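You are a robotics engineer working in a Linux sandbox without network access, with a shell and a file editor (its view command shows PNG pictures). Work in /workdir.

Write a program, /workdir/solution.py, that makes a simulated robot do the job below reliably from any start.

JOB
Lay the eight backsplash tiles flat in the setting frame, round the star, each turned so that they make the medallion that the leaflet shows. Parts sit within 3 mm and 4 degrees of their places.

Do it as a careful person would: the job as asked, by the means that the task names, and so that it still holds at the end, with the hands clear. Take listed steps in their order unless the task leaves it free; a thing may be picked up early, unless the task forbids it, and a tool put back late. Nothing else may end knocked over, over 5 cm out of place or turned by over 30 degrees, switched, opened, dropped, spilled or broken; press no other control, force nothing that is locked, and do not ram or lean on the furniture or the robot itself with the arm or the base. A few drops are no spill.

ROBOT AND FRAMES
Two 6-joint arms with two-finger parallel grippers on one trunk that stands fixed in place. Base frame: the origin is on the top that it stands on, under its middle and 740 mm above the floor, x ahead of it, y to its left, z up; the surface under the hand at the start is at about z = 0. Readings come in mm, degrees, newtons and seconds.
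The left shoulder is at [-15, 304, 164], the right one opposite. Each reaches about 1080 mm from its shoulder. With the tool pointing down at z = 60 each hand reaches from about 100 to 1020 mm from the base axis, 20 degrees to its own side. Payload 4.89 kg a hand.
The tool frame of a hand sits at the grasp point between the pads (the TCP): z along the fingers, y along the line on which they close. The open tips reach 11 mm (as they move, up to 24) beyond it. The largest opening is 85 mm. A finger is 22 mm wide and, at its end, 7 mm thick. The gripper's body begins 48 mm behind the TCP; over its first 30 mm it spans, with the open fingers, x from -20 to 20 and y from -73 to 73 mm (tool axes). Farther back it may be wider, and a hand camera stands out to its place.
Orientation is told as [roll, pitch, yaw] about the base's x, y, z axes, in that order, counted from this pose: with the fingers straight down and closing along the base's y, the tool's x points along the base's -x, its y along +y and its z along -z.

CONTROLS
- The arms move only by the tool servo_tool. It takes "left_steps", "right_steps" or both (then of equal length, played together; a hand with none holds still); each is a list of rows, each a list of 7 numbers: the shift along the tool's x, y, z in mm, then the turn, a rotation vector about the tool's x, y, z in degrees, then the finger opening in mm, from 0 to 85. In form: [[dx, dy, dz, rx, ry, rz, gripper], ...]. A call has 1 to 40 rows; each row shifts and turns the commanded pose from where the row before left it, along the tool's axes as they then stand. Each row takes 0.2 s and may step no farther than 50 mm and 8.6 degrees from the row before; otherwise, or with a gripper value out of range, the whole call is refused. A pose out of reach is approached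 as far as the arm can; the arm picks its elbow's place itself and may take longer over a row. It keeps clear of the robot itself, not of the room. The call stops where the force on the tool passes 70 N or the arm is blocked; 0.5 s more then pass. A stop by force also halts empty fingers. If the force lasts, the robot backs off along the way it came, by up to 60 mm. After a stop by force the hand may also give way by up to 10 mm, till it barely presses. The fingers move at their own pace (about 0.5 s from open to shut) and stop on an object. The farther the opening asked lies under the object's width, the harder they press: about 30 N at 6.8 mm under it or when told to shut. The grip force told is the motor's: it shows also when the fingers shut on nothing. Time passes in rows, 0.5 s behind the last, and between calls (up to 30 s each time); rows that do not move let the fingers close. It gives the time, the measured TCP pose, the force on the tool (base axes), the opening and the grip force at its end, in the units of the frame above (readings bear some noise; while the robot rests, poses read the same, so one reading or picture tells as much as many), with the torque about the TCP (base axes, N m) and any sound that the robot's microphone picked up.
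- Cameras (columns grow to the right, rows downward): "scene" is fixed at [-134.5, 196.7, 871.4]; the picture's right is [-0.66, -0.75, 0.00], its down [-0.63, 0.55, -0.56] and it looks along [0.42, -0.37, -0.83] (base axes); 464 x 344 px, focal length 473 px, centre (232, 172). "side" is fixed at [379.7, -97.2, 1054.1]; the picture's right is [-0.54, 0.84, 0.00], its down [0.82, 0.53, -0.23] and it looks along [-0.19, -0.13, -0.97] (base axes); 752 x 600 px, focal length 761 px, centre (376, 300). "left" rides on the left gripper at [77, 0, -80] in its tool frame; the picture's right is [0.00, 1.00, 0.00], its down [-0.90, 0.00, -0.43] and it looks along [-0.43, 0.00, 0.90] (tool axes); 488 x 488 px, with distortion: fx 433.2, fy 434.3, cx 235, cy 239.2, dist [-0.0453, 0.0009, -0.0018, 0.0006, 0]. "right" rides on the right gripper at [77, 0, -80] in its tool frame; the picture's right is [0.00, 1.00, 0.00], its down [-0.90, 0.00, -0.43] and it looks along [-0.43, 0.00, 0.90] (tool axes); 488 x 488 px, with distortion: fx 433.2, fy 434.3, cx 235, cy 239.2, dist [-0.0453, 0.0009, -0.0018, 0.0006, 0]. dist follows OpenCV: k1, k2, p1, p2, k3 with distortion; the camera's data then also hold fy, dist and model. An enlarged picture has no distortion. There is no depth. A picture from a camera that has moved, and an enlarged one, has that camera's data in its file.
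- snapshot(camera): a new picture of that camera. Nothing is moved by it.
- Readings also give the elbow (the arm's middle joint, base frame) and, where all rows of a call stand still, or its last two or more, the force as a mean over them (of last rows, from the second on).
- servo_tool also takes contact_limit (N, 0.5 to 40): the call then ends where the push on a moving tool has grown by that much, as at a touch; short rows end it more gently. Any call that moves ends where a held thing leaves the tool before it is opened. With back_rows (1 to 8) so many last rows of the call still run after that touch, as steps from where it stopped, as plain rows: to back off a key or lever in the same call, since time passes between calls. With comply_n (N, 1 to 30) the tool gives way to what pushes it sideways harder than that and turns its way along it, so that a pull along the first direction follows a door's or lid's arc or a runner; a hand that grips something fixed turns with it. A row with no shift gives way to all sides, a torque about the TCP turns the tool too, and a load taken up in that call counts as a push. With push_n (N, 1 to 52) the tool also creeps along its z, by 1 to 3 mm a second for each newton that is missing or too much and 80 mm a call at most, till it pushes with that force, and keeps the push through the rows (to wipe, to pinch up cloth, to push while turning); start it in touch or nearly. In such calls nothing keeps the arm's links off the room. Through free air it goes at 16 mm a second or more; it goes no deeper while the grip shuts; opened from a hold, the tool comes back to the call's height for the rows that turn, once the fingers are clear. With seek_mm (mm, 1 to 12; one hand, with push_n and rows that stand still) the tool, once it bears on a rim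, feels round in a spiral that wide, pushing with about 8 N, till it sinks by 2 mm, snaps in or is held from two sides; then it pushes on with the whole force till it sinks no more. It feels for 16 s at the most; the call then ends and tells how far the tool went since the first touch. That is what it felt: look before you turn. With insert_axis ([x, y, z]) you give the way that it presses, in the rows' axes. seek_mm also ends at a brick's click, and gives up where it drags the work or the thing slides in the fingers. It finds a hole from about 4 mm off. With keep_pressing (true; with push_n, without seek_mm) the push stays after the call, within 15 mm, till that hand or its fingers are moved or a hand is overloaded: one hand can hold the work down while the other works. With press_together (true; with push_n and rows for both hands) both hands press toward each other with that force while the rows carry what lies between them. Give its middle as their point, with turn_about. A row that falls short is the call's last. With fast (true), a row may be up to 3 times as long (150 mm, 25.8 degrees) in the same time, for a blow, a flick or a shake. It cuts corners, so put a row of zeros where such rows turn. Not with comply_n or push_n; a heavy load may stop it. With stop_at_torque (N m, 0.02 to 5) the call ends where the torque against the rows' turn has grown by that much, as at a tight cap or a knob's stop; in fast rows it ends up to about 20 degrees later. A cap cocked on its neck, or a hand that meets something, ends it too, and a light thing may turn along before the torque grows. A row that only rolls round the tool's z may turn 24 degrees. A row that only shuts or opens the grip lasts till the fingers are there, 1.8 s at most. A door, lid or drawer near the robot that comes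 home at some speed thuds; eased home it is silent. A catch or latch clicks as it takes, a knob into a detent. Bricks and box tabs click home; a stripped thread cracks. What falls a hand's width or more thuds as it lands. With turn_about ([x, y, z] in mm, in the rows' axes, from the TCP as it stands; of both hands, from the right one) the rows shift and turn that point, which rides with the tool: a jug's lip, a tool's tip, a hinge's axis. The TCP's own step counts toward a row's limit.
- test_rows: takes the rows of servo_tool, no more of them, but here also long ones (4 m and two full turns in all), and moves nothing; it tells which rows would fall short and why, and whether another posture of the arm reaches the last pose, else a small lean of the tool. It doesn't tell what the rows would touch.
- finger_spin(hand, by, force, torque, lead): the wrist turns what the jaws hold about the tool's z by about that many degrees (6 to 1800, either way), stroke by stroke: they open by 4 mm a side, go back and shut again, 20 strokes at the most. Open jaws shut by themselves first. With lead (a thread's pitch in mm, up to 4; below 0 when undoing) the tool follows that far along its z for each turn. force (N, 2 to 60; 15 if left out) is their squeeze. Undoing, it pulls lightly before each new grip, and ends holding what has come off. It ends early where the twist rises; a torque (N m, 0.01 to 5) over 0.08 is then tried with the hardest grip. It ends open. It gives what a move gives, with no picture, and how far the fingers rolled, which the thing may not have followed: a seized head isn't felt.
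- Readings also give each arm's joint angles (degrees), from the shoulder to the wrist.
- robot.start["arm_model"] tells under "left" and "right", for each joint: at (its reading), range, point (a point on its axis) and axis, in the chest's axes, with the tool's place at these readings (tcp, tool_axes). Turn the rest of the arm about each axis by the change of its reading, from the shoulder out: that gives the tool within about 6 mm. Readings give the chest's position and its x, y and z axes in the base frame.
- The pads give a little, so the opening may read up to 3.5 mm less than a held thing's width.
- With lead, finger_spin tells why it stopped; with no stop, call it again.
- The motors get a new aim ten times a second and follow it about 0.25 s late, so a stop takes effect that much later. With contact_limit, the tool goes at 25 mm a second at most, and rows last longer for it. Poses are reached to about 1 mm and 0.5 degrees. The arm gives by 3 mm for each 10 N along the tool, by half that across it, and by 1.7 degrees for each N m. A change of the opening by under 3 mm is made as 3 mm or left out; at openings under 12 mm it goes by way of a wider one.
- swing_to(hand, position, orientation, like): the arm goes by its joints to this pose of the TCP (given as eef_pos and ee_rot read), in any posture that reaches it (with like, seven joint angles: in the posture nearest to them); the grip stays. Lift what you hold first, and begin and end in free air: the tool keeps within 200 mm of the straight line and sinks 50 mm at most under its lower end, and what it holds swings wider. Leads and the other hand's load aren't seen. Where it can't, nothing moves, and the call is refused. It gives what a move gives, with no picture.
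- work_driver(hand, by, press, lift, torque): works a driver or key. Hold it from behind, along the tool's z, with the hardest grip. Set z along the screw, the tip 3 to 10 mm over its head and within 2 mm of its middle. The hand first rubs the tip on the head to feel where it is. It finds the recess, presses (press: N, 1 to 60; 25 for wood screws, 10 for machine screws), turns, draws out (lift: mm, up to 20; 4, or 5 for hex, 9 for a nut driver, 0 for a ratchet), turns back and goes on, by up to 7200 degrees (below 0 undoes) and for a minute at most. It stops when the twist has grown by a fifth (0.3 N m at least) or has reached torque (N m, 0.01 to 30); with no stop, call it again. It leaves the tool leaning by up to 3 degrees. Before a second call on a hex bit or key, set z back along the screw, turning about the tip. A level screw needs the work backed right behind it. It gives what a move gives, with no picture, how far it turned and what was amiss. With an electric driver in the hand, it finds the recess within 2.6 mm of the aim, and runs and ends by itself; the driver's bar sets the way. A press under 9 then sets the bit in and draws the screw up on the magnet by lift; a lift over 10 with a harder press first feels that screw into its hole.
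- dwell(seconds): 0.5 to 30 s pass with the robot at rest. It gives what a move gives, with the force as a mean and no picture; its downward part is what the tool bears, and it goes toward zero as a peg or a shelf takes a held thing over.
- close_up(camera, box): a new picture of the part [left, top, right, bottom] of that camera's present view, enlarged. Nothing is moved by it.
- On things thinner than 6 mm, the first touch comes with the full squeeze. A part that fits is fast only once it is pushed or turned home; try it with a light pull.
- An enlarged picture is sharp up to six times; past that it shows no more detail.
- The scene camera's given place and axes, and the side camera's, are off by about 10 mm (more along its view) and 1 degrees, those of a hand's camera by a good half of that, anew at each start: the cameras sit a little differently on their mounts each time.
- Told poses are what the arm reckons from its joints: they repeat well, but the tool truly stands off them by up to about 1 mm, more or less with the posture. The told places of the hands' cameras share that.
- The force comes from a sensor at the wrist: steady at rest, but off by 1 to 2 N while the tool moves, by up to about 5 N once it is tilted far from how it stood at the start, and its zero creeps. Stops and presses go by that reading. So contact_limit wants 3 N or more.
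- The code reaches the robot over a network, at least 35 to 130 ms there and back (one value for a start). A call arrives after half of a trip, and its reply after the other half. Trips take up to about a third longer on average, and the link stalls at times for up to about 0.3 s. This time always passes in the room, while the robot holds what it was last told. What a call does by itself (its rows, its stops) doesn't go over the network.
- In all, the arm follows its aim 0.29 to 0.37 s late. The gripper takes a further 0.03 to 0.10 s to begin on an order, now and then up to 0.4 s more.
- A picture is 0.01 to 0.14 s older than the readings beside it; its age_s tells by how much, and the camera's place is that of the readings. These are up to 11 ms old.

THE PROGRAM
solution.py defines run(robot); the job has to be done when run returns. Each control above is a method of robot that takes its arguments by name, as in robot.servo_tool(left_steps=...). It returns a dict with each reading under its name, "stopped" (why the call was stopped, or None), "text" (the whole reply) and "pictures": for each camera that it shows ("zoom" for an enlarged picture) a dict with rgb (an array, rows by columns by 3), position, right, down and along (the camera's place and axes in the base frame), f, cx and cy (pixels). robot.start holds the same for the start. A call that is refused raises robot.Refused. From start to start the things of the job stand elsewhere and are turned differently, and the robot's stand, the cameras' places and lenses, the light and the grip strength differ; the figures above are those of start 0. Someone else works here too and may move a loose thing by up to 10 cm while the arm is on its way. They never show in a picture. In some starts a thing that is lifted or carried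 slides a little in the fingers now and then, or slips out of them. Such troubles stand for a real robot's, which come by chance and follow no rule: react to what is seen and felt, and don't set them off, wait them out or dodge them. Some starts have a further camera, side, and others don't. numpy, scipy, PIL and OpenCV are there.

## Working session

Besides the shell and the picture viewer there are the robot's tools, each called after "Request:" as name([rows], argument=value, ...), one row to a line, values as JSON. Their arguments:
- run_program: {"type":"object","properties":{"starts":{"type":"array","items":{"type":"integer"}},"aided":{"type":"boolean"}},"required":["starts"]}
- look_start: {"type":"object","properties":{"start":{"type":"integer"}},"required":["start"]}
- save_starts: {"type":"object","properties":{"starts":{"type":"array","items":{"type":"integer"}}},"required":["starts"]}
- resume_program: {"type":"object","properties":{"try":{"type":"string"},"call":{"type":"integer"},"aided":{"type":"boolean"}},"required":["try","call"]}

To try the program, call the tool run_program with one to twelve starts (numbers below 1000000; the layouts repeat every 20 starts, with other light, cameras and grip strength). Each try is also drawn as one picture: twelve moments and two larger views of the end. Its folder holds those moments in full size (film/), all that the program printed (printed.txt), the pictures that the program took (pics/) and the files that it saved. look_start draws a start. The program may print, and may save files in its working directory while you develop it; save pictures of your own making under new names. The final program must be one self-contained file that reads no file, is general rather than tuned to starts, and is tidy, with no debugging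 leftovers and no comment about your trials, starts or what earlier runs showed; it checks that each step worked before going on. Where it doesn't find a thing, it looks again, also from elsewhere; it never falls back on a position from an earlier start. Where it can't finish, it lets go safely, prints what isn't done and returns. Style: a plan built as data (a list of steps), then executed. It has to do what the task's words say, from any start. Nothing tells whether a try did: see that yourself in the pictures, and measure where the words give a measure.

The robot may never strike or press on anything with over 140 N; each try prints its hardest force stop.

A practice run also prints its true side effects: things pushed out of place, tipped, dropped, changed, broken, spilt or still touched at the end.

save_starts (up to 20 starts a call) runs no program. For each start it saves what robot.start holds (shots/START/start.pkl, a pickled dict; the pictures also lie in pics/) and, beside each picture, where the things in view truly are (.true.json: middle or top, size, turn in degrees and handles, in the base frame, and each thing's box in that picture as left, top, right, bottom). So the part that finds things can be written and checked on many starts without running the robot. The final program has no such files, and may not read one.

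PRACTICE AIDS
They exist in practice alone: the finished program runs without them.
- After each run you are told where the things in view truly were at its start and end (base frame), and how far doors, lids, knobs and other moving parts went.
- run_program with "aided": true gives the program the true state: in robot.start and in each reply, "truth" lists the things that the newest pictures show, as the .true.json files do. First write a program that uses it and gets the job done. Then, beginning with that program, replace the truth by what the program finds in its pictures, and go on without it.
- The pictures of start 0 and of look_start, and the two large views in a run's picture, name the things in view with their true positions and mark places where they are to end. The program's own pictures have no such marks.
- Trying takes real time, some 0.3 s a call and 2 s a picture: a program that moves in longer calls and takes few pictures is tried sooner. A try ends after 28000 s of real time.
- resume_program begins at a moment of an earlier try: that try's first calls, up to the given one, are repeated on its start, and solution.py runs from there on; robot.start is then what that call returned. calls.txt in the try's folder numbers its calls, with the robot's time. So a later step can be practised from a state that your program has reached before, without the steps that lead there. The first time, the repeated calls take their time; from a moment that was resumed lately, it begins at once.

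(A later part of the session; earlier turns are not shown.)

```bash
cd /workdir; cat dev/p2_arm.py
```

```text
# ---------------------------------------------------------------- the arms' shape
# A stance is the tool's (x, y, z, roll, pitch, yaw). A ball is (x, y, z, radius).

SIDE = {"left": 1, "right": -1}
OTHER = {"left": "right", "right": "left"}
DOWN = np.diag([-1.0, 1.0, -1.0])
SHOULDER_Z, UPPER_ARM, FOREARM, SIDEWAYS, WRIST, HAND = 164.0, 425.0, 392.0, 134.0, 100.0, 242.0
FINGER_BALLS = [(0, s * y, z, r) for s in (-1, 1) for y, z, r in ((38, 6, 12), (42, -18, 14))]
HAND_BALLS = np.array(FINGER_BALLS + [(0, s * 50, z, 22) for s in (-1, 1) for z in (-42, -66)]
                      + [(0, 0, -75, 32), (84, 0, -92, 30), (50, 0, -116, 20)]
                      + [(0, 0, z, 42) for z in range(-110, -270, -31)], float)


def tool_pose(stance):
    return pose(stance[:3], turn("xyz", stance[3:]) @ DOWN)


def stance_of(T):
    return np.r_[T[:3, 3], Rotation.from_matrix(T[:3, :3] @ DOWN).as_euler("xyz", degrees=True)]


def tip_reach(opening):
    """How far the fingertips stand out beyond the tool's point."""
    return float(np.interp(opening, [0, 30, 52, 60, 70, 85], [24.4, 23.8, 21.0, 19.4, 16.8, 11.5]))


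def arm_base(hand):
    return np.array([60.0, 420.0 * SIDE[hand], SHOULDER_Z])


def chain(a, b, radius, count):
    """Balls from a to b."""
    centres = np.linspace(a, b, count, axis=-2, dtype=float)
    return np.concatenate([centres, np.full(centres.shape[:-1] + (1,), radius)], -1)


def base_balls(hand):
    x, y, _ = arm_base(hand)
    return np.vstack([[x, y, 5, 76], chain((x, y, 45), (x, y, 175), 60, 6)])


POST_BALLS = np.vstack([chain((0, 0, 10), (0, 0, 40), 48, 2), chain((-90, 0, 95), (30, 0, 95), 32, 6),
                        chain((0, 0, 110), (-172, 0, 840), 19, 30)])


class Posture:
    """Where an arm's parts are at each of several stances, with the elbow up."""

    def __init__(self, hand, stances):
        stances = np.atleast_2d(stances)
        side, base, up = SIDE[hand], arm_base(hand), np.array([0, 0, 1.0])
        R = turn("xyz", stances[:, 3:]) @ DOWN
        wrist = stances[:, :3] - HAND * R[:, :, 2]
        radius = np.maximum(np.linalg.norm((wrist - base)[:, :2], axis=1), SIDEWAYS + 1)
        azimuth = np.arctan2(wrist[:, 1] - base[1], wrist[:, 0] - base[0]) + side * np.arcsin(SIDEWAYS / radius)
        ahead = np.column_stack([np.cos(azimuth), np.sin(azimuth), 0 * azimuth])
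        inward = side * np.cross(ahead, up)
        link = side * np.cross(inward, R[:, :, 2])
        link /= np.linalg.norm(link, axis=1, keepdims=True)
        end = wrist - WRIST * link - SIDEWAYS * inward
        span = np.linalg.norm(end - base, axis=1)
        rise = (np.arctan2(end[:, 2] - base[2], ((end - base) * ahead).sum(1))
                + np.arccos(np.clip((UPPER_ARM ** 2 + span ** 2 - FOREARM ** 2) / (2 * UPPER_ARM * span), -1, 1)))
        elbow = base + UPPER_ARM * (np.cos(rise)[:, None] * ahead + np.sin(rise)[:, None] * up)
        self.azimuth = np.degrees(azimuth)
        self.twist = np.degrees(np.arctan2((link * R[:, :, 1]).sum(1), -(link * R[:, :, 0]).sum(1)))
        self.in_reach = (span > 135) & (span < UPPER_ARM + FOREARM - 12) & (np.abs(self.twist) < 170)
        centres = stances[:, None, :3] + np.einsum("nij,kj->nki", R, HAND_BALLS[:, :3])
        radii = np.broadcast_to(HAND_BALLS[:, 3:], centres.shape[:2] + (1,))
        self.hand = np.concatenate([np.concatenate([centres, radii], -1),
                                    chain(wrist + 20 * link, wrist - (WRIST + 10) * link, 42, 5),
                                    chain(end - 20 * inward, end + 100 * inward, 42, 4)], 1)
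        self.forearm = np.concatenate([chain(elbow, end, 42, 10), chain(elbow, elbow + 150 * inward, 60, 4)], 1)
        self.upper_arm = np.concatenate([chain(base + 138 * inward, elbow + 138 * inward, 48, 12),
                                         chain(base + 60 * inward, base + 150 * inward, 60, 4)], 1)
        self.balls = np.concatenate([self.hand, self.forearm, self.upper_arm], 1)


def gap(a, b):
    """The least room between two sets of balls, at each stance."""
    a, b = a[..., :, None, :], b[..., None, :, :]
    return (np.sqrt(((a[..., :3] - b[..., :3]) ** 2).sum(-1)) - a[..., 3] - b[..., 3]).min((-1, -2))


def gap_to_leaflet(balls, leaflet):
    """The leaflet's pose lies mid-way along its foot, with x toward its stand."""
    x, y, z = np.moveaxis(apply(inv(leaflet), balls[..., :3]), -1, 0)
    sine, cosine = np.sin(np.radians(SHEET_SLOPE)), np.cos(np.radians(SHEET_SLOPE))
    up_sheet = x * cosine + z * sine
    front = np.where(up_sheet > SHEET_HEIGHT, np.maximum(z - SHEET_HEIGHT * sine, 0), 0)
    front = np.maximum(front, z * cosine - x * sine)
    return (np.hypot(front, np.maximum(np.abs(y) - SHEET_WIDTH / 2, 0)) - balls[..., 3]).min(-1)


def round_base(hand, outward, reach, z, pitch=0.0):
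    """The stance with the arm swung outward by that angle and the tool that far ahead of the shoulder."""
    side = SIDE[hand]
    x, y, _ = arm_base(hand) + turn("z", side * outward) @ [reach, -side * SIDEWAYS, 0]
    return np.array([x, y, z, 0, pitch, side * outward])


def unwound(hand, stance):
    """The same stance, with its yaw counted as the wrist has to turn."""
    azimuth = Posture(hand, stance).azimuth[0]
    return np.r_[stance[:5], azimuth + wrap(stance[5] - azimuth)]


def path_through(stances, step, turn_step=8.0):
    """Stances at most one row apart, on straight lines through the given ones; the first is left out."""
    legs = []
    for a, b in zip(stances, stances[1:]):
        count = int(max(np.linalg.norm((b - a)[:3]) / step, np.abs((b - a)[3:]).sum() / turn_step)) + 1
        legs.append(np.linspace(a, b, count + 1)[1:])
    return np.concatenate(legs)


HIGH_Z = 380.0  # a tool this high passes over the leaflet
HUBS = list(itertools.product((190, 270, 350), range(-500, 300, 130)))
SWING = {hand: [round_base(hand, a, 400, HIGH_Z) for a in range(0, 150, 15)] + [round_base(hand, 150, 460, HIGH_Z)]
         for hand in SIDE}
PARKED_BALLS = {hand: np.vstack([Posture(hand, SWING[hand][-1]).balls[0], base_balls(hand)]) for hand in SIDE}


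# ---------------------------------------------------------------- moving

class Trouble(Exception):
    """Something didn't go as meant."""


class Arms:
    """One hand works at a time, while the other arm is swung back out of its way."""

    def __init__(self, robot):
        self.robot, self.reading = robot, robot.start
        self.hand = "right"
        self.opening = dict.fromkeys(SIDE, 85.0)
        self.leaflet = None

    @property
    def stance(self):
        return unwound(self.hand, np.r_[self.reading[f"{self.hand}_eef_pos"], self.reading[f"{self.hand}_ee_rot"]])

    @property
    def tool(self):
        return tool_pose(self.stance)

    @property
    def width(self):
        return self.reading[f"{self.hand}_gripper_width"]

    def rows(self, path):
        poses = [self.tool] + [tool_pose(stance) for stance in path]
        steps = (inv(a) @ b for a, b in zip(poses, poses[1:]))
        return [[*map(float, T[:3, 3]), *map(float, Rotation.from_matrix(T[:3, :3]).as_rotvec(degrees=True)),
                 float(self.opening[self.hand])] for T in steps]

    def play(self, path, **options):
        """Runs along the path and tells why it stopped short, if it did."""
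        rows = self.rows(path)
        for first in range(0, len(rows), 40):
            self.reading = self.robot.servo_tool(**{f"{self.hand}_steps": rows[first:first + 40]}, **options)
            if self.reading["stopped"]:
                return self.reading["stopped"]
        return None

    def follow(self, path):
        stopped = self.play([*path, path[-1]])
        if stopped or np.linalg.norm(self.stance[:3] - path[-1][:3]) > 6:
            raise Trouble(stopped or "the hand fell short")

    def line_to(self, T, step):
        return path_through([self.stance, unwound(self.hand, stance_of(T))], step)

    def rise(self, height, step=15):
        self.follow(self.line_to(shifted(self.tool, (0, 0, height)), step))

    def feel_to(self, T, step=3):
        """Goes toward T until it touches something, and tells whether it did."""
        return bool(self.play(self.line_to(T, step), contact_limit=4))

    def set_fingers(self, opening):
        self.opening[self.hand] = opening
        self.play([self.stance])

    def swing(self, stances):
        self.follow(path_through([self.stance, *stances], 45))

    def make_room(self):
        """From wherever the hands start: both go up, the left arm swings back and the right stands ready."""
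        for self.hand in SIDE:
            self.rise(max(0.0, HIGH_Z - self.stance[2]), 40)
        self.hand = "left"
        self.swing([stance for stance in SWING["left"] if stance[5] >= Posture("left", self.stance).azimuth[0]])
        self.hand = "right"
        self.swing([stance for stance in SWING["right"][::-1]
                    if stance[5] >= min(0.0, Posture("right", self.stance).azimuth[0])])

    def use(self, hand):
        if hand != self.hand:
            self.go(SWING[self.hand][0])
            self.swing(SWING[self.hand][1:])
            self.hand = hand
            self.swing(SWING[hand][-2::-1])

    def room(self, hand, stances):
        """By how much the arm keeps more than its due distance from everything, at each stance."""
        p = Posture(hand, stances)
        spare = [gap(p.hand, p.upper_arm) - 45, gap(p.hand, base_balls(hand)) - 30, gap(p.balls, POST_BALLS) - 6,
                 gap(p.balls, PARKED_BALLS[OTHER[hand]]) - 22, np.where(p.in_reach, np.inf, -np.inf),
                 (p.hand[..., 2] - p.hand[..., 3])[:, len(FINGER_BALLS):].min(1) - FACE_Z]
        if self.leaflet is not None:
            spare.append(gap_to_leaflet(p.balls, self.leaflet) - 12)
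        return np.min(spare, axis=0)

    def route(self, start, goal, vias, step=40, cost=len):
        """The cheapest clear path between two stances by way of up to two of the vias, or None."""
        start, goal = unwound(self.hand, start), unwound(self.hand, goal)
        least = min(0.0, *(self.room(self.hand, [start, goal]) - 1))
        z = max(start[2], goal[2])
        vias = [via for via in vias if self.room(self.hand, [np.r_[via, z, end[3:]] for end in (start, goal)]).max() > 0]
        paths = []
        for stops in itertools.chain(*(itertools.permutations(vias, count) for count in range(3))):
            for turned in range(len(stops) + 1):
                middle = [np.r_[via, z, (goal if i >= turned else start)[3:]] for i, via in enumerate(stops)]
                paths.append(path_through([start, *middle, goal], step))
        return next((path for path in sorted(paths, key=cost)[:300] if self.room(self.hand, path).min() >= least), None)

    def way_to(self, goal):
        direct = self.route(self.stance, goal, [])
        return direct if direct is not None else self.route(self.stance, goal, HUBS)

    def passes(self, *paths):
        """Whether the robot itself finds these paths, one after the other, within reach."""
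        stride = sum(map(len, paths)) // (40 - len(paths)) + 1
        rows = self.rows([stance for path in paths for stance in path[::-stride][::-1]])
        verdict = self.robot.test_rows(**{f"{self.hand}_steps": rows})["text"]
        if "every row is in reach" not in verdict: log("TEST", len(rows), verdict[:500])  # DEV
        return "every row is in reach" in verdict

    def try_go(self, goal):
        path = self.way_to(goal) if self.room(self.hand, goal)[0] >= 0 else None
        if path is None or not self.passes(path):
            return False
        self.follow(path)
        return True

    def go(self, goal):
        if not self.try_go(goal):
            raise Trouble("no clear way for the hand")
```

```bash
cd /workdir; cat dev/p1_vision.py; ls runs | tail -30; cat dev/brief.sh; cat dev/score.py; cat dev/mont.py
```

```text
# ---------------------------------------------------------------- the tiles' designs

CREAM, BLUE, RED = (212, 208, 190), (40, 66, 120), (178, 72, 42)
GREEN, YELLOW = (56, 104, 62), (210, 174, 50)


def disc(x, y, radius):
    a = np.linspace(0, 2 * np.pi, 360, endpoint=False)
    return np.column_stack([x + radius * np.cos(a), y + radius * np.sin(a)])


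def teardrop(direction, base, tip, half_width):
    t = np.linspace(0, 1, 60)
    along, across = base + (tip - base) * t, half_width * np.sin(np.pi * t ** 0.75)
    outline = np.column_stack([np.r_[along, along[::-1]], np.r_[across, -across[::-1]]])
    return outline @ turn("z", direction)[:2, :2].T


def ring(x, y, ground):
    return [(disc(x, y, 68.7), GREEN), (disc(x, y, 62.45), YELLOW), (disc(x, y, 60.65), ground)]


class Design:
    """A tile's face: its picture, and points on its colour edges with their normals and contrasts."""
    HALF, SCALE = 44, 8

    def __init__(self, ground, shapes, symmetry=360):
        self.symmetry = symmetry
        size = 2 * self.HALF * self.SCALE
        face = np.full((size, size, 3), ground, np.uint8)
        for outline, colour in shapes:
            cv2.fillPoly(face, [np.round(self.pixels(outline) * 16).astype(np.int32)], colour, shift=4)
        self.picture = face.astype(np.float32)
        points, normals = np.concatenate([self.along(outline) for outline, _ in shapes], axis=1)
        contrast = self.colour(points + 0.5 * normals) - self.colour(points - 0.5 * normals)
        keep = (np.abs(points).max(1) < TILE / 2 - 1.5) & contrast.any(1)
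        self.points, self.normals = (np.column_stack([v[keep], np.zeros(keep.sum())]) for v in (points, normals))
        self.contrast = contrast[keep] / np.linalg.norm(contrast[keep], axis=1, keepdims=True)

    def pixels(self, points):
        return (points + self.HALF) * self.SCALE - 0.5

    def colour(self, points):
        column, row = np.clip(np.round(self.pixels(points)).astype(int), 0, len(self.picture) - 1).T
        return self.picture[row, column]

    @staticmethod
    def along(outline, spacing=1.2):
        closed = np.vstack([outline, outline[:1]])
        length = np.r_[0, np.cumsum(np.linalg.norm(np.diff(closed, axis=0), axis=1))]
        s = np.linspace(0, length[-1], int(length[-1] / spacing), endpoint=False)
        before, here, after = (np.column_stack([np.interp(s + d, length, c, period=length[-1]) for c in closed.T])
                               for d in (-0.7, 0, 0.7))
        tangent = after - before
        chord = np.linalg.norm(tangent, axis=1, keepdims=True)
        smooth = chord[:, 0] > 1.36
        return np.array([here[smooth], (tangent[:, ::-1] * [1, -1] / np.maximum(chord, 1e-6))[smooth]])


# Unturned, a petal tile belongs at the star's +y side and a corner tile at its (-x, +y) corner.
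DESIGNS = {
    "petal": Design(CREAM, ring(0, -TILE, CREAM) + [(teardrop(90, -24.9, 8.2, 11.8), RED),
                                                    (teardrop(90, -22.6, -5.1, 4.0), CREAM)]),
    "corner": Design(BLUE, ring(TILE, -TILE, BLUE) + [(teardrop(135, -34.7, -14.25, 4.8), CREAM),
                                                      (disc(-12.15, 12.15, 7.15), CREAM)]),
    "star": Design(YELLOW, [(teardrop(a, 4.75, 31.4, 4.67), BLUE) for a in range(45, 360, 90)]
                   + [(teardrop(a, 3.1, 24.45, 5.2), RED) for a in range(0, 360, 90)]
                   + [(disc(0, 0, 5.7), CREAM)], symmetry=90),
}
POCKET_OF = {"petal": (0, PITCH, 0), "corner": (-PITCH, PITCH, 0)}


# ---------------------------------------------------------------- seeing

class View:
    """A picture and its camera; mount corrects the told place of that camera."""

    def __init__(self, picture, mount=np.eye(4)):
        self.rgb = cv2.GaussianBlur(np.asarray(picture["rgb"], np.float32), (0, 0), 0.6)
        axes = np.column_stack([picture["right"], picture["down"], picture["along"]])
        self.told = pose(picture["position"], Rotation.from_matrix(axes).as_matrix())
        self.camera = self.told @ mount
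        self.focal = np.array([picture["f"], picture.get("fy", picture["f"])])
        self.centre = np.array([picture["cx"], picture["cy"]])
        self.dist = picture.get("dist", np.zeros(5))

    def project(self, points, camera=None):
        local = apply(inv(self.camera if camera is None else camera), points)
        x, y = np.moveaxis(np.clip(local[..., :2] / np.maximum(local[..., 2:], 1.0), -1.5, 1.5), -1, 0)
        k1, k2, p1, p2, k3 = self.dist
        r2 = x * x + y * y
        radial = 1 + r2 * (k1 + r2 * (k2 + r2 * k3))
        bent = [x * radial + 2 * p1 * x * y + p2 * (r2 + 2 * x * x), y * radial + p1 * (r2 + 2 * y * y) + 2 * p2 * x * y]
        return np.stack(bent, -1) * self.focal + self.centre

    def inside(self, pixels):
        return ((pixels > 1) & (pixels < np.array(self.rgb.shape[1::-1]) - 2)).all(-1)

    def sample(self, points, blur=0.0):
        """The colours at a grid of points, and which of them lie in the picture."""
        pixels = self.project(points).astype(np.float32)
        rgb = cv2.GaussianBlur(self.rgb, (0, 0), blur) if blur > 0.3 else self.rgb
        return cv2.remap(rgb, pixels, None, cv2.INTER_CUBIC, borderMode=cv2.BORDER_REPLICATE), self.inside(pixels)

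    def pixel_size(self, point):
        return np.linalg.norm(point - self.camera[:3, 3]) / self.focal[0]


@dataclass(eq=False)
class Tile:
    kind: str
    pose: np.ndarray        # of the middle of its face
    support: float = 0.0    # the share of its design's edges that the picture bears out
    edges: tuple = None
    exact: bool = False     # measured from close by

    @property
    def sag(self):
        """By how much its lowest corner lies under its middle."""
        return TILE / 2 * np.abs(self.pose[2, :2]).sum()


def find_edges(view, design, T, reach):
    """Where the design's edges show, up to reach beside where pose T puts them."""
    steps = np.linspace(-reach, reach, 25)
    points, normals = apply(T, design.points), design.normals @ T[:3, :3].T
    colours, seen = view.sample(points[:, None] + steps[:, None] * normals[:, None])
    change = np.gradient(colours, axis=1)
    slope = np.einsum("nsc,nc->ns", change, design.contrast)
    rows, best = np.arange(len(slope)), slope[:, 1:-1].argmax(1) + 1
    a, b, c = (slope[rows, best + d] for d in (-1, 0, 1))
    step = steps[1] - steps[0]
    offset = steps[best] + step * 0.5 * (a - c) / np.minimum(a - 2 * b + c, -1e-6)
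    good = (seen.all(1) & (b >= a) & (b >= c) & (b * view.pixel_size(T[:3, 3]) / step > 4.0)
            & (b > 0.75 * np.linalg.norm(change[rows, best], axis=1)))
    found = points + offset[:, None] * normals
    pixels = view.project(found)
    tangent = view.project(found + 0.5 * np.cross(normals, T[:3, 2])) - pixels
    across = tangent[:, ::-1] * [1, -1] / np.maximum(np.linalg.norm(tangent, axis=1, keepdims=True), 1e-9)
    return design.points[good], pixels[good], across[good], design.contrast[good].mean(1)


def edge_errors(view, edges, T, camera=None):
    """In pixels, less the part that comes from light colours spreading over dark ones."""
    points, pixels, across, lighter = edges
    errors = ((view.project(apply(T, points), camera) - pixels) * across).sum(1)
    return errors - lighter * (np.clip(errors, -1, 1) @ lighter) / (lighter @ lighter + 1)


def fit_tile(view, kind, T, level=True, reach=4.0):
    """Fits a tile's pose to the picture: level at the height of T, or else freely."""
    design, size = DESIGNS[kind], view.pixel_size(T[:3, 3])
    free = [0, 1, 5] if level else list(range(6))

    def moved(x):
        v = np.zeros(6)
        v[free] = x
        return T @ small_pose(v)

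    for span in (reach, reach / 2, reach / 4, 0, 0):
        edges = find_edges(view, design, T, max(span, 2.5 * size))
        if len(edges[0]) < 25:
            return Tile(kind, T)
        T = moved(least_squares(lambda x: np.r_[edge_errors(view, edges, moved(x)), 0.02 * x], np.zeros(len(free)),
                                loss="cauchy", f_scale=max(0.4, 0.25 * span / size), max_nfev=15).x)
    support = (np.abs(edge_errors(view, edges, T)) < max(0.7, 0.3 / size)).sum() / len(design.points)
    return Tile(kind, T, support, edges)


def detail(picture):
    """A picture's local pattern at an even strength, so that shade and glare count little."""
    pattern = picture - cv2.GaussianBlur(picture, (0, 0), 2.0)
    return pattern / np.sqrt(cv2.GaussianBlur((pattern ** 2).sum(-1), (0, 0), 3.0) + 60)[..., None]


def make_stencils(design):
    """The middle of the design at every ten degrees."""
    blurred = cv2.GaussianBlur(design.picture, (0, 0), 0.55 * CELL * design.SCALE)
    axis = np.arange(-20, 21) * CELL
    grid = np.stack(np.meshgrid(axis, axis), -1)
    rim = slice(20 - SPAN, 21 + SPAN)
    stencils = []
    for yaw in range(0, design.symmetry, 10):
        pixels = design.pixels(grid @ turn("z", yaw)[:2, :2]).astype(np.float32)
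        cells = detail(cv2.remap(blurred, pixels, None, cv2.INTER_LINEAR, borderMode=cv2.BORDER_REPLICATE))
        cells = cells[rim, rim] * WINDOW[..., None]
        stencils.append((yaw, cells / np.linalg.norm(cells)))
    return stencils


CELL, SPAN = 2.0, 12
WINDOW = (np.hypot(*np.mgrid[-SPAN:SPAN + 1, -SPAN:SPAN + 1]) <= SPAN).astype(np.float32)
STENCILS = {kind: make_stencils(design) for kind, design in DESIGNS.items()}


def match_tiles(view, kinds, z, box, least=0.45):
    """Rough poses of what resembles such tiles at height z in the box (x0, y0, x1, y1), the best first."""
    xs, ys = np.arange(box[0] - 30, box[2] + 31, CELL), np.arange(box[1] - 30, box[3] + 31, CELL)
    grid = np.stack([*np.meshgrid(xs, ys), np.full((len(ys), len(xs)), z)], -1)
    rows, columns = np.nonzero(view.inside(view.project(grid)))
    if not len(rows) or min(np.ptp(rows), np.ptp(columns)) <= 2 * SPAN:
        return []
    middle = grid[rows, columns].mean(0)
    grid = grid[rows.min():rows.max() + 1, columns.min():columns.max() + 1]
    colours, seen = view.sample(grid, blur=0.45 * CELL / view.pixel_size(middle))
    picture = detail(colours) * seen[..., None]
    options = [(kind, yaw, stencil) for kind in kinds for yaw, stencil in STENCILS[kind]]
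    scores = np.array([cv2.matchTemplate(picture, stencil, cv2.TM_CCORR) for _, _, stencil in options])
    best = scores.max(0) / np.sqrt(cv2.matchTemplate((picture ** 2).sum(-1), WINDOW, cv2.TM_CCORR) + 10)
    matches = []
    while best.max() > least and len(matches) < 20:
        row, column = np.unravel_index(best.argmax(), best.shape)
        kind, yaw, _ = options[scores[:, row, column].argmax()]
        matches.append(Tile(kind, flat_pose(*grid[row + SPAN, column + SPAN], yaw), best[row, column]))
        cv2.circle(best, (int(column), int(row)), 8, 0, -1)
    return matches


def fit_mount(views, stars):
    """The hand camera's mount and the star's pose that agree best with several views, and the misfit in pixels."""
    def unpack(x):
        return small_pose(x[:6]), flat_pose(x[6], x[7], FACE_Z, x[8])

    def errors(x):
        mount, star = unpack(x)
        return np.concatenate([edge_errors(v, s.edges, star, v.told @ mount) for v, s in zip(views, stars)])

    first = np.r_[np.zeros(6), stars[0].pose[:2, 3], yaw_of(stars[0].pose)]
    x = least_squares(lambda x: np.r_[errors(x), x[:6] * [.3, .3, .3, 3, 3, 3]], first, loss="soft_l1").x
    return *unpack(x), float(np.median(np.abs(errors(x))))


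def find_tiles(view, z, box, kinds=tuple(POCKET_OF)):
    """The tiles that show in the box with their faces at about height z."""
    tiles = []
    for match in match_tiles(view, kinds, z, box):
        if all(apart(match.pose, tile.pose) > 25 for tile in tiles):
            tile = fit_tile(view, match.kind, match.pose)
            if 0.3 < tile.support < 0.75:
                askew = fit_tile(view, tile.kind, tile.pose, level=False)
                if askew.support > tile.support + 0.15 and askew.pose[2, 3] - askew.sag > THICK - 4:
                    tile = askew
            if tile.support > 0.6 and abs(tile.pose[2, 3] - z) < 30 and tilt_of(tile.pose) < 35:
                tiles.append(tile)
    return tiles


def find_leaflet(views):
    """The leaflet's pose, from where its white foot meets the table; None if it doesn't show."""
    xs, ys = np.arange(300, 700, 3.0), np.arange(-720, 520, 3.0)
    grid = np.stack([*np.meshgrid(xs, ys), np.zeros((len(ys), len(xs)))], -1)
    votes = np.zeros(grid.shape[:2], np.float32)
    for view in views:
        colours, seen = view.sample(grid, blur=1.0)
        wood = np.percentile(view.rgb[..., 2] / (view.rgb[..., 0] + 1), 25)
        paleness = np.clip((colours[..., 2] / (colours[..., 0] + 1) / wood - 1.42) * 5, -1, 1)
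        votes += paleness * seen * (colours.max(-1) > 0.45 * np.median(view.rgb.max(-1)))
    votes = np.clip(votes, -1, 1)
    best, half = (0.55, None), SHEET_WIDTH / 2
    cells = np.stack(np.meshgrid(np.arange(-55, 56) * 3.0, np.arange(-88, 89) * 3.0), -1)
    for yaw in np.arange(-35.0, 35.1, 1.0):
        depth, side = np.moveaxis(cells @ turn("z", yaw)[:2, :2], -1, 0)
        foot, table, beside = (depth > 0) & (depth < 9), (depth < 0) & (depth > -12), np.abs(side) - half
        parts = [(foot & (beside < 0), 0.3), (table & (beside < 0), -0.3),
                 (foot & (beside < 0) & (beside > -35), 0.2), (foot & (beside > 0) & (beside < 35), -0.2)]
        stencil = sum(mask * weight / mask.sum() for mask, weight in parts).astype(np.float32)
        scores = cv2.filter2D(votes, -1, stencil, borderType=cv2.BORDER_CONSTANT)
        if scores.max() > best[0]:
            best = scores.max(), flat_pose(*grid[np.unravel_index(scores.argmax(), scores.shape)], yaw)
    log("leaflet", best[0], show(best[1]))  # DEV
    return best[1]

008_start1
008_start18
008_start2
009_start18
009_start3
009_start4
009_start5
009_start6
009_start7
010_start3
010_start5
010_start7
011_start10
011_start11
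011_start12
011_start13
011_start8
011_start9
012_start14
012_start16
012_start19
013_start16
014_start16
015_start16
016_start1002
016_start1004
016_start1007
016_start1018
016_start15
016_start17
#!/bin/bash
# brief.sh run_dir...: one line per move
for d in "$@"; do echo "== $d"; tr -d "(),'[]" < $d/log.txt | awk '
/^MOVE/{printf "\n%s %s %d,%d,%d/%d o%d>%s%s c%d:",substr($2,1,1),substr($3,1,1),$4,$5,$6,$8,$18,$20,($20=="None"?"":$21),$(NF-2)}
/^held/{ if ($3*$3+$4*$4+$5*$5>6 || $9>0) printf " h(%s %s %s t%s)",$3,$4,$5,$9}
/^down/{printf " d(%s %s %s)",$2,$3,$4}
/^CHECK/{printf " %s(%s %s %s y%s t%s)",$(NF-7),$(NF-6),$(NF-5),$(NF-4),$(NF-2),$NF}
/^at /{printf " X@%d,%d,%d",$2,$3,$4}
/^refused/{printf " ref"} /^TEST/{printf " T"} /^SPOILT/{printf " SPOILT%d,%d,%d",$4,$5,$6} /^dragged/{printf " drag"} /^calibrated/{printf "\n cal %s n%s %s",$2,$3,$NF} /^inspect/{printf "\n%s",$0} /^leaflet/{printf " %s",$0}'; echo; done
import sys,re,json,glob,os
import numpy as np
FR=json.load(open('/workdir/dev/frames.json'))
print(os.listdir(sorted(glob.glob('/workdir/runs/*'))[-1]))
import cv2,numpy as np,glob,sys,os
run=sys.argv[1]; sel=sys.argv[2] if len(sys.argv)>2 else ':'; n=int(sys.argv[3]) if len(sys.argv)>3 else 4; sz=int(sys.argv[4]) if len(sys.argv)>4 else 400
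fs=sorted(glob.glob(f'runs/{run}*/pics/*.png'),key=lambda f:int(os.path.basename(f).split('_')[0]))
fs=[f for f in fs if not os.path.basename(f).startswith('000')]
fs=eval(f'fs[{sel}]') if ':' in sel else [f for f in fs if int(os.path.basename(f).split('_')[0]) in eval('['+sel+']')]
ims=[]
for f in fs:
    im=cv2.resize(cv2.imread(f),(sz,sz),interpolation=cv2.INTER_AREA); cv2.putText(im,os.path.basename(f)[:-4],(4,18),0,.6,(0,255,0),2); ims.append(im)
while len(ims)%n: ims.append(ims[0]*0)
cv2.imwrite('pics/z.png',np.vstack([np.hstack(ims[i:i+n]) for i in range(0,len(ims),n)]))
```

View /workdir/start0/pics/000_side.png

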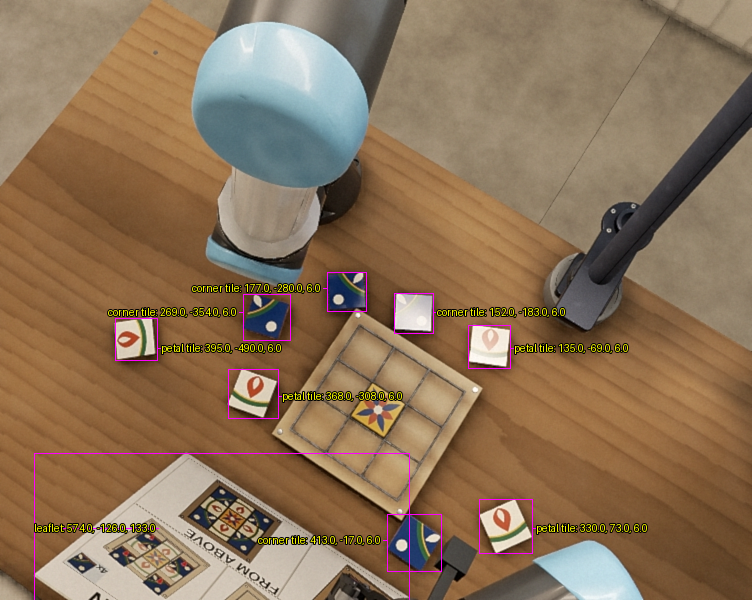

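```bash
cd /workdir; ls runs/016_start15 runs/016_start15/film; head -c 1500 runs/016_start15/calls.txt; echo; dev/brief.sh runs/016_start15; cat runs/016_start15/printed.txt | tail -20
```

```text
runs/016_start15:
calls.txt
film
film.png
log.txt
pics
printed.txt
solution.py

runs/016_start15/film:
00_0s.png
01_30s.png
02_61s.png
03_89s.png
04_117s.png
05_145s.png
06_183s.png
07_232s.png
08_291s.png
09_388s.png
10_480s.png
11_563s.png
1 1.5 s servo_tool
2 2.9 s servo_tool
3 10.8 s servo_tool
4 12.4 s servo_tool
5 12.5 s test_rows
6 14.4 s servo_tool
7 14.4 s snapshot
8 14.6 s test_rows
9 17.1 s servo_tool
10 17.1 s snapshot
11 17.4 s test_rows
12 19.8 s servo_tool
13 19.9 s snapshot
14 20.3 s test_rows
15 23.2 s servo_tool
16 23.2 s snapshot
17 23.4 s test_rows
18 27.0 s servo_tool
19 27.1 s snapshot
20 27.2 s test_rows
21 30.4 s servo_tool
22 30.5 s snapshot
23 30.6 s test_rows
24 33.9 s servo_tool
25 33.9 s snapshot
26 34.0 s test_rows
27 37.3 s servo_tool
28 37.3 s snapshot
29 37.4 s test_rows
30 40.3 s servo_tool
31 40.4 s snapshot
32 47.0 s test_rows
33 49.0 s servo_tool
34 49.1 s snapshot
35 50.8 s servo_tool
36 52.6 s servo_tool
37 54.3 s servo_tool
38 55.9 s servo_tool
39 56.0 s snapshot
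40 60.7 s servo_tool
41 60.8 s snapshot
42 62.6 s servo_tool
43 63.7 s servo_tool
44 65.0 s servo_tool
45 65.0 s test_rows
46 66.7 s servo_tool
47 66.8 s snapshot
48 68.9 s test_rows
49 71.8 s servo_tool
50 71.8 s snapshot
51 73.5 s test_rows
52 79.0 s servo_tool
53 79.1 s snapshot
54 80.8 s test_rows
55 82.5 s servo_tool
56 82.5 s snapshot
57 84.2 s test_rows
58 87.2 s servo_tool
59 87.3 s snapshot
60 89.5 s test_rows
61 93.5 s servo_tool
62 93.6 s snapshot
63 95.6 s test_rows
64 98.0 s servo_tool
65 98.1 s snapshot
66 99.2 s test_rows
67 102.3 s servo_tool
68 102.3 s snapshot
69 103.0 s test_rows
70 107.1 s servo_tool
71 107.1 s snapshot
72 109.1 s test_rows
73 111.5 s servo_tool
74 111.6 s snapshot
75 113.0 s te
== runs/016_start15
 leaflet 0.85 471.0 -21.0 0.0 yaw -10.0 tilt 0.0
 cal right n6 0.21 leaflet 0.87 474.0 -15.0 0.0 yaw -10.0 tilt 0.0
r p 402,-346,12/-2 o64>petal3 c26: SPOILT33,-8,-38 X@384,-157,58
r p 405,-155,23/-131 o64>petal3 c50:
r p 408,-158,23/-131 o64>None c33: d(0.1 0.9 0.0) False(-0.3 -0.4 0.0 y0.2 t0.0)
r p 399,-319,12/-131 o64>petal2 c18: d(-0.0 0.3 1.4) True(-0.2 0.5 -0.3 y0.1 t0.2)
r p 308,183,12/32 o64>petal0 c29: SPOILT-13,1,0 X@280,-92,59
r p 282,-93,31/0 o64>petal0 c1:
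r p 282,-92,29/0 o20>petal0 c11: drag False(-12.6 0.4 2.4 y-0.1 t7.2)
r p 282,-92,29/0 o64>petal0 c31: d(-0.1 0.1 -0.1) True(0.0 -0.1 -0.8 y-0.1 t0.5)
r p 104,178,12/-167 o64>petal1 c42: SPOILT-7,-3,-3 X@232,-154,59
r p 230,-153,31/86 o64>petal1 c1:
r p 231,-153,31/86 o64>petal1 c1: d(-0.1 -0.0 3.1) True(0.1 -0.1 -0.8 y-0.1 t0.1)
r p 189,-469,12/-74 o64>None c68: d(-0.2 0.4 0.0) False(-0.5 0.9 0.0 y0.4 t0.0)
 cal left n6 0.33
l p 250,-444,12/-74 o64>petal3 c72: SPOILT21,3,3 X@373,-146,59
l p 374,-145,31/-87 o64>petal3 c2:
l p 374,-145,31/-86 o64>petal3 c2: d(-0.6 -0.1 2.8) True(-0.3 0.4 -1.1 y0.3 t0.6)
l c 265,-347,12/-147 o64>corner2 c18: SPOILT17,30,3 X@369,-175,58
l c 367,-180,31/-175 o58>corner2 c32:
l c 368,-181,37/-176 o64>corner2 c3: d(-0.3 0.8 9.0) True(0.0 0.6 -0.5 y0.3 t0.5)
l c 247,2,12/176 o64>corner3 c20: SPOILT29,19,10 X@380,-73,59
l c 389,-73,28/-78 o64>corner3 c20:
l c 389,-73,30/-78 o64>corner3 c5: d(-0.1 -0.3 8.9) True(0.1 0.0 -0.7 y-0.0 t0.6)
l c 91,-262,12/-35 o64>corner1 c24: SPOILT-21,3,0 X@216,-204,58
l c 217,-203,31/91 o64>corner1 c2:
l c 217,-203,31/91 o64>corner1 c2: d(-0.2 0.0 9.4) True(-0.3 0.2 -1.0 y-0.1 t0.2)
l c 361,51,12/177 o64>corner0 c30: SPOILT6,5,0 X@244,-88,58
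l c 236,-88,31/0 o20>corner0 c4:
l c 237,-88,29/0 o20>corner0 c4: drag True(0.8 1.1 -0.5 y-0.1 t0.2)
inspect 0.37 0.96 1.0 0.57 0.98 0.53 0.99 1.0
inspect 0.96 0.99 0.91
All eight tiles lie in their pockets, and the hands are clear.
```

```bash
cd /workdir; python3 -c "
import cv2,glob,numpy as np
fs=sorted(glob.glob('runs/016_start15/film/*.png'))
ims=[cv2.imread(f) for f in fs]
print(ims[0].shape)
ims=[cv2.resize(i,(480,int(480*i.shape[0]/i.shape[1])),interpolation=cv2.INTER_AREA) for i in ims]
cv2.imwrite('pics/z.png',np.vstack([np.hstack(ims[i:i+4]) for i in range(0,12,4)]))
"; tail -5 runs/016_start15/calls.txt
```

```text
(400, 640, 3)
401 556.4 s test_rows
402 559.5 s servo_tool
403 559.5 s snapshot
404 559.6 s test_rows
405 563.3 s servo_tool
```

View /workdir/pics/z.png

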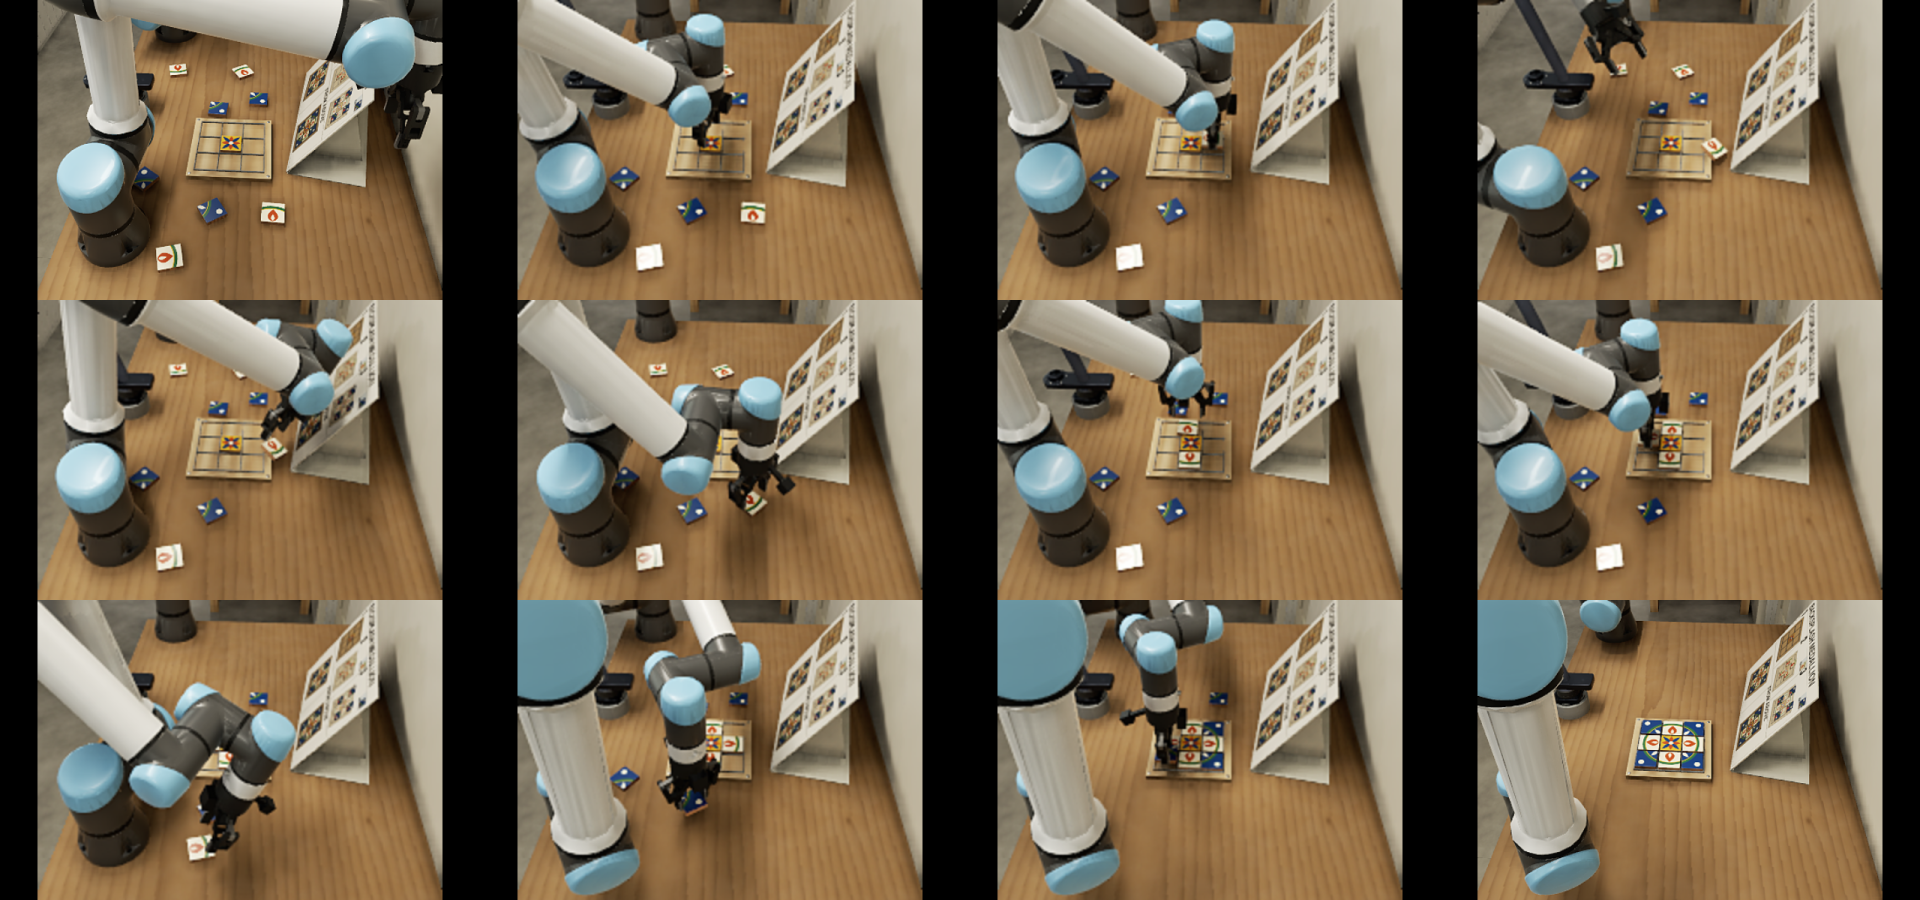

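```bash
cd /workdir; python3 -c "
import cv2,glob,numpy as np
fs=sorted(glob.glob('runs/016_start15/film/*.png'))
ims=[cv2.imread(f) for f in fs]
cr=[cv2.resize(i[190:260,370:500],None,fx=4,fy=4,interpolation=cv2.INTER_CUBIC) for i in ims[:4]]
cv2.imwrite('pics/z.png',np.vstack([np.hstack(cr[:2]),np.hstack(cr[2:])]))
g=[cv2.cvtColor(i,cv2.COLOR_BGR2GRAY).astype(np.float32) for i in ims]
t=g[-1][222:255,440:500]
for f,x in zip(fs,g):
    r=cv2.matchTemplate(x[212:265,425:515],t,cv2.TM_CCOEFF_NORMED); print(f[-12:],np.unravel_index(r.argmax(),r.shape),r.max().round(2))
"; head -40 runs/016_start15/log.txt; ls runs/016_start15/pics | head -40; cat runs/016_start15/pics/*_right.json | head -c 1200
```

```text
lm/00_0s.png (np.int64(13), np.int64(10)) 0.96
m/01_30s.png (np.int64(14), np.int64(10)) 0.95
m/02_61s.png (np.int64(10), np.int64(15)) 0.97
m/03_89s.png (np.int64(10), np.int64(15)) 0.97
/04_117s.png (np.int64(10), np.int64(15)) 0.94
/05_145s.png (np.int64(10), np.int64(15)) 0.95
/06_183s.png (np.int64(10), np.int64(15)) 0.97
/07_232s.png (np.int64(10), np.int64(15)) 0.97
/08_291s.png (np.int64(10), np.int64(15)) 0.97
/09_388s.png (np.int64(10), np.int64(15)) 0.97
/10_480s.png (np.int64(10), np.int64(15)) 0.97
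/11_563s.png (np.int64(10), np.int64(15)) 1.0
leaflet 0.85 (471.0 -21.0 0.0 yaw -10.0 tilt 0.0)
calibrated right 6 [ 1.14 -0.58  8.38] [-0.62  0.07 -0.54] (295.0 -149.7 27.0 yaw 0.3 tilt 0.0) 0.21
leaflet 0.87 (474.0 -15.0 0.0 yaw -10.0 tilt 0.0)
seen petal (402.3 -346.5 12.0 yaw -2.5 tilt 0.0) 0.89
seen corner (264.0 -347.7 12.0 yaw -147.2 tilt 0.0) 0.79
seen corner (360.2 52.0 12.0 yaw 178.3 tilt 0.0) 0.91
seen corner (265.7 -347.3 12.0 yaw -147.1 tilt 0.0) 0.92
seen corner (246.8 2.6 12.0 yaw 176.9 tilt 0.0) 0.97
seen corner (91.1 -262.5 12.0 yaw -35.2 tilt 0.0) 0.99
seen petal (104.1 178.7 12.0 yaw -167.0 tilt 0.0) 0.89
seen corner (361.6 51.8 12.0 yaw 178.3 tilt 0.0) 0.86
seen petal (308.7 183.0 12.0 yaw 32.5 tilt 0.0) 0.89
seen corner (248.5 2.5 12.0 yaw 177.0 tilt 0.0) 0.89
MOVE right petal (402.3 -346.5 12.0 yaw -2.5 tilt 0.0) tool [402, -347, 24, 0, 0, 87] 64.0 to ('petal', 3) (351.6 -149.4 27.0 yaw -89.7 tilt 0.0) 26.17 t 40.3
measure petal (403.2 -347.3 11.5 yaw -2.6 tilt 0.2) 1.0
measure petal (403.6 -347.2 47.9 yaw -2.5 tilt 0.2) 1.0
held change (0.0 1.7 -0.3 yaw 0.1 tilt 0.0) 52.0
measure petal (351.1 -149.4 47.1 yaw -89.5 tilt 0.0) 1.0
held change (-0.1 -0.4 0.1 yaw -0.0 tilt 0.0) 52.0
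SPOILT ('petal', 3) [ 33.97  -8.41 -38.38]
at [384.4, -157.1, 58.7, 0.0, -0.2, -38.1] 61.9 t 63.7 test drop
seen petal (407.6 -157.8 21.5 yaw -132.0 tilt 21.3) 1.0
seen corner (359.8 51.6 12.0 yaw 178.3 tilt 0.0) 0.94
seen petal (407.8 -157.3 22.6 yaw -132.1 tilt 21.0) 1.0
seen corner (246.8 1.7 12.0 yaw 177.0 tilt 0.0) 0.94
seen petal (407.8 -159.1 21.3 yaw -131.9 tilt 21.0) 1.0
seen corner (265.8 -348.2 12.0 yaw -146.9 tilt 0.0) 0.97
seen petal (408.8 -157.6 21.9 yaw -132.0 tilt 21.2) 0.98
seen corner (247.0 2.4 12.0 yaw 176.8 tilt 0.0) 0.98
seen corner (266.1 -347.6 12.0 yaw -146.9 tilt 0.0) 0.97
seen corner (247.3 2.4 12.0 yaw 176.8 tilt 0.0) 0.98
seen petal (408.3 -158.2 21.6 yaw -131.9 tilt 21.2) 1.0
seen corner (247.1 2.4 12.0 yaw 176.9 tilt 0.0) 1.0
seen corner (264.2 -348.5 12.0 yaw -147.0 tilt 0.0) 0.96
seen corner (264.6 -348.5 12.0 yaw -147.0 tilt 0.0) 0.91
seen petal (405.3 -155.7 23.3 yaw -131.9 tilt 21.0) 0.98
seen corner (264.2 -348.5 12.0 yaw -147.0 tilt 0.0) 0.94
seen petal (189.3 -469.1 12.0 yaw -74.8 tilt 0.0) 0.96
seen corner (265.2 -347.4 12.0 yaw -147.1 tilt 0.0) 0.98
seen corner (90.2 -262.4 12.0 yaw -35.2 tilt 0.0) 1.0
000_left.json
000_left.png
000_right.json
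000_right.png
000_scene.json
000_scene.png
000_side.json
000_side.png
008_right.json
008_right.png
012_right.json
012_right.png
015_right.json
015_right.png
019_right.json
019_right.png
022_right.json
022_right.png
026_right.json
026_right.png
029_right.json
029_right.png
033_right.json
033_right.png
036_right.json
036_right.png
040_right.json
040_right.png
046_right.json
046_right.png
049_right.json
049_right.png
056_right.json
056_right.png
060_right.json
060_right.png
064_right.json
064_right.png
067_right.json
067_right.png
{"position": [528.0, -338.3, 364.2], "right": [-0.0004, 1.0, 0.0014], "down": [0.9029, -0.0002, 0.4298], "along": [0.4298, 0.0015, -0.9029], "f": 433.2, "cx": 235.0, "cy": 239.2, "fy": 434.3, "dist": [-0.0453, 0.0009, -0.0018, 0.0006, 0], "model": "radial", "age_s": 0.056}{"position": [300.1, -429.8, 500.3], "right": [0.004, 1.0, 0.0023], "down": [1.0, -0.004, 0.0004], "along": [0.0004, 0.0023, -1.0], "f": 433.2, "cx": 235.0, "cy": 239.2, "fy": 434.3, "dist": [-0.0453, 0.0009, -0.0018, 0.0006, 0], "model": "radial", "age_s": 0.047}{"position": [299.4, -129.2, 499.3], "right": [-0.0042, 1.0, -0.0008], "down": [1.0, 0.0042, 0.0009], "along": [0.0009, -0.0008, -1.0], "f": 433.2, "cx": 235.0, "cy": 239.2, "fy": 434.3, "dist": [-0.0453, 0.0009, -0.0018, 0.0006, 0], "model": "radial", "age_s": 0.056}{"position": [300.8, 169.5, 499.7], "right": [0.0002, 1.0, 0.0035], "down": [1.0, -0.0002, -0.0024], "along": [-0.0024, 0.0035, -1.0], "f": 433.2, "cx": 235.0, "cy": 239.2, "fy": 434.3, "dist": [-0.0453, 0.0009, -0.0018, 0.0006, 0], "model": "radial", "age_s": 0.042}{"position": [213.2, -117.3, 249.7], "right": [0.0502, 0.9987, 0.0037], "down": [0.9019, -0.047, 0.4294], "along": [0.429, -0.01
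```

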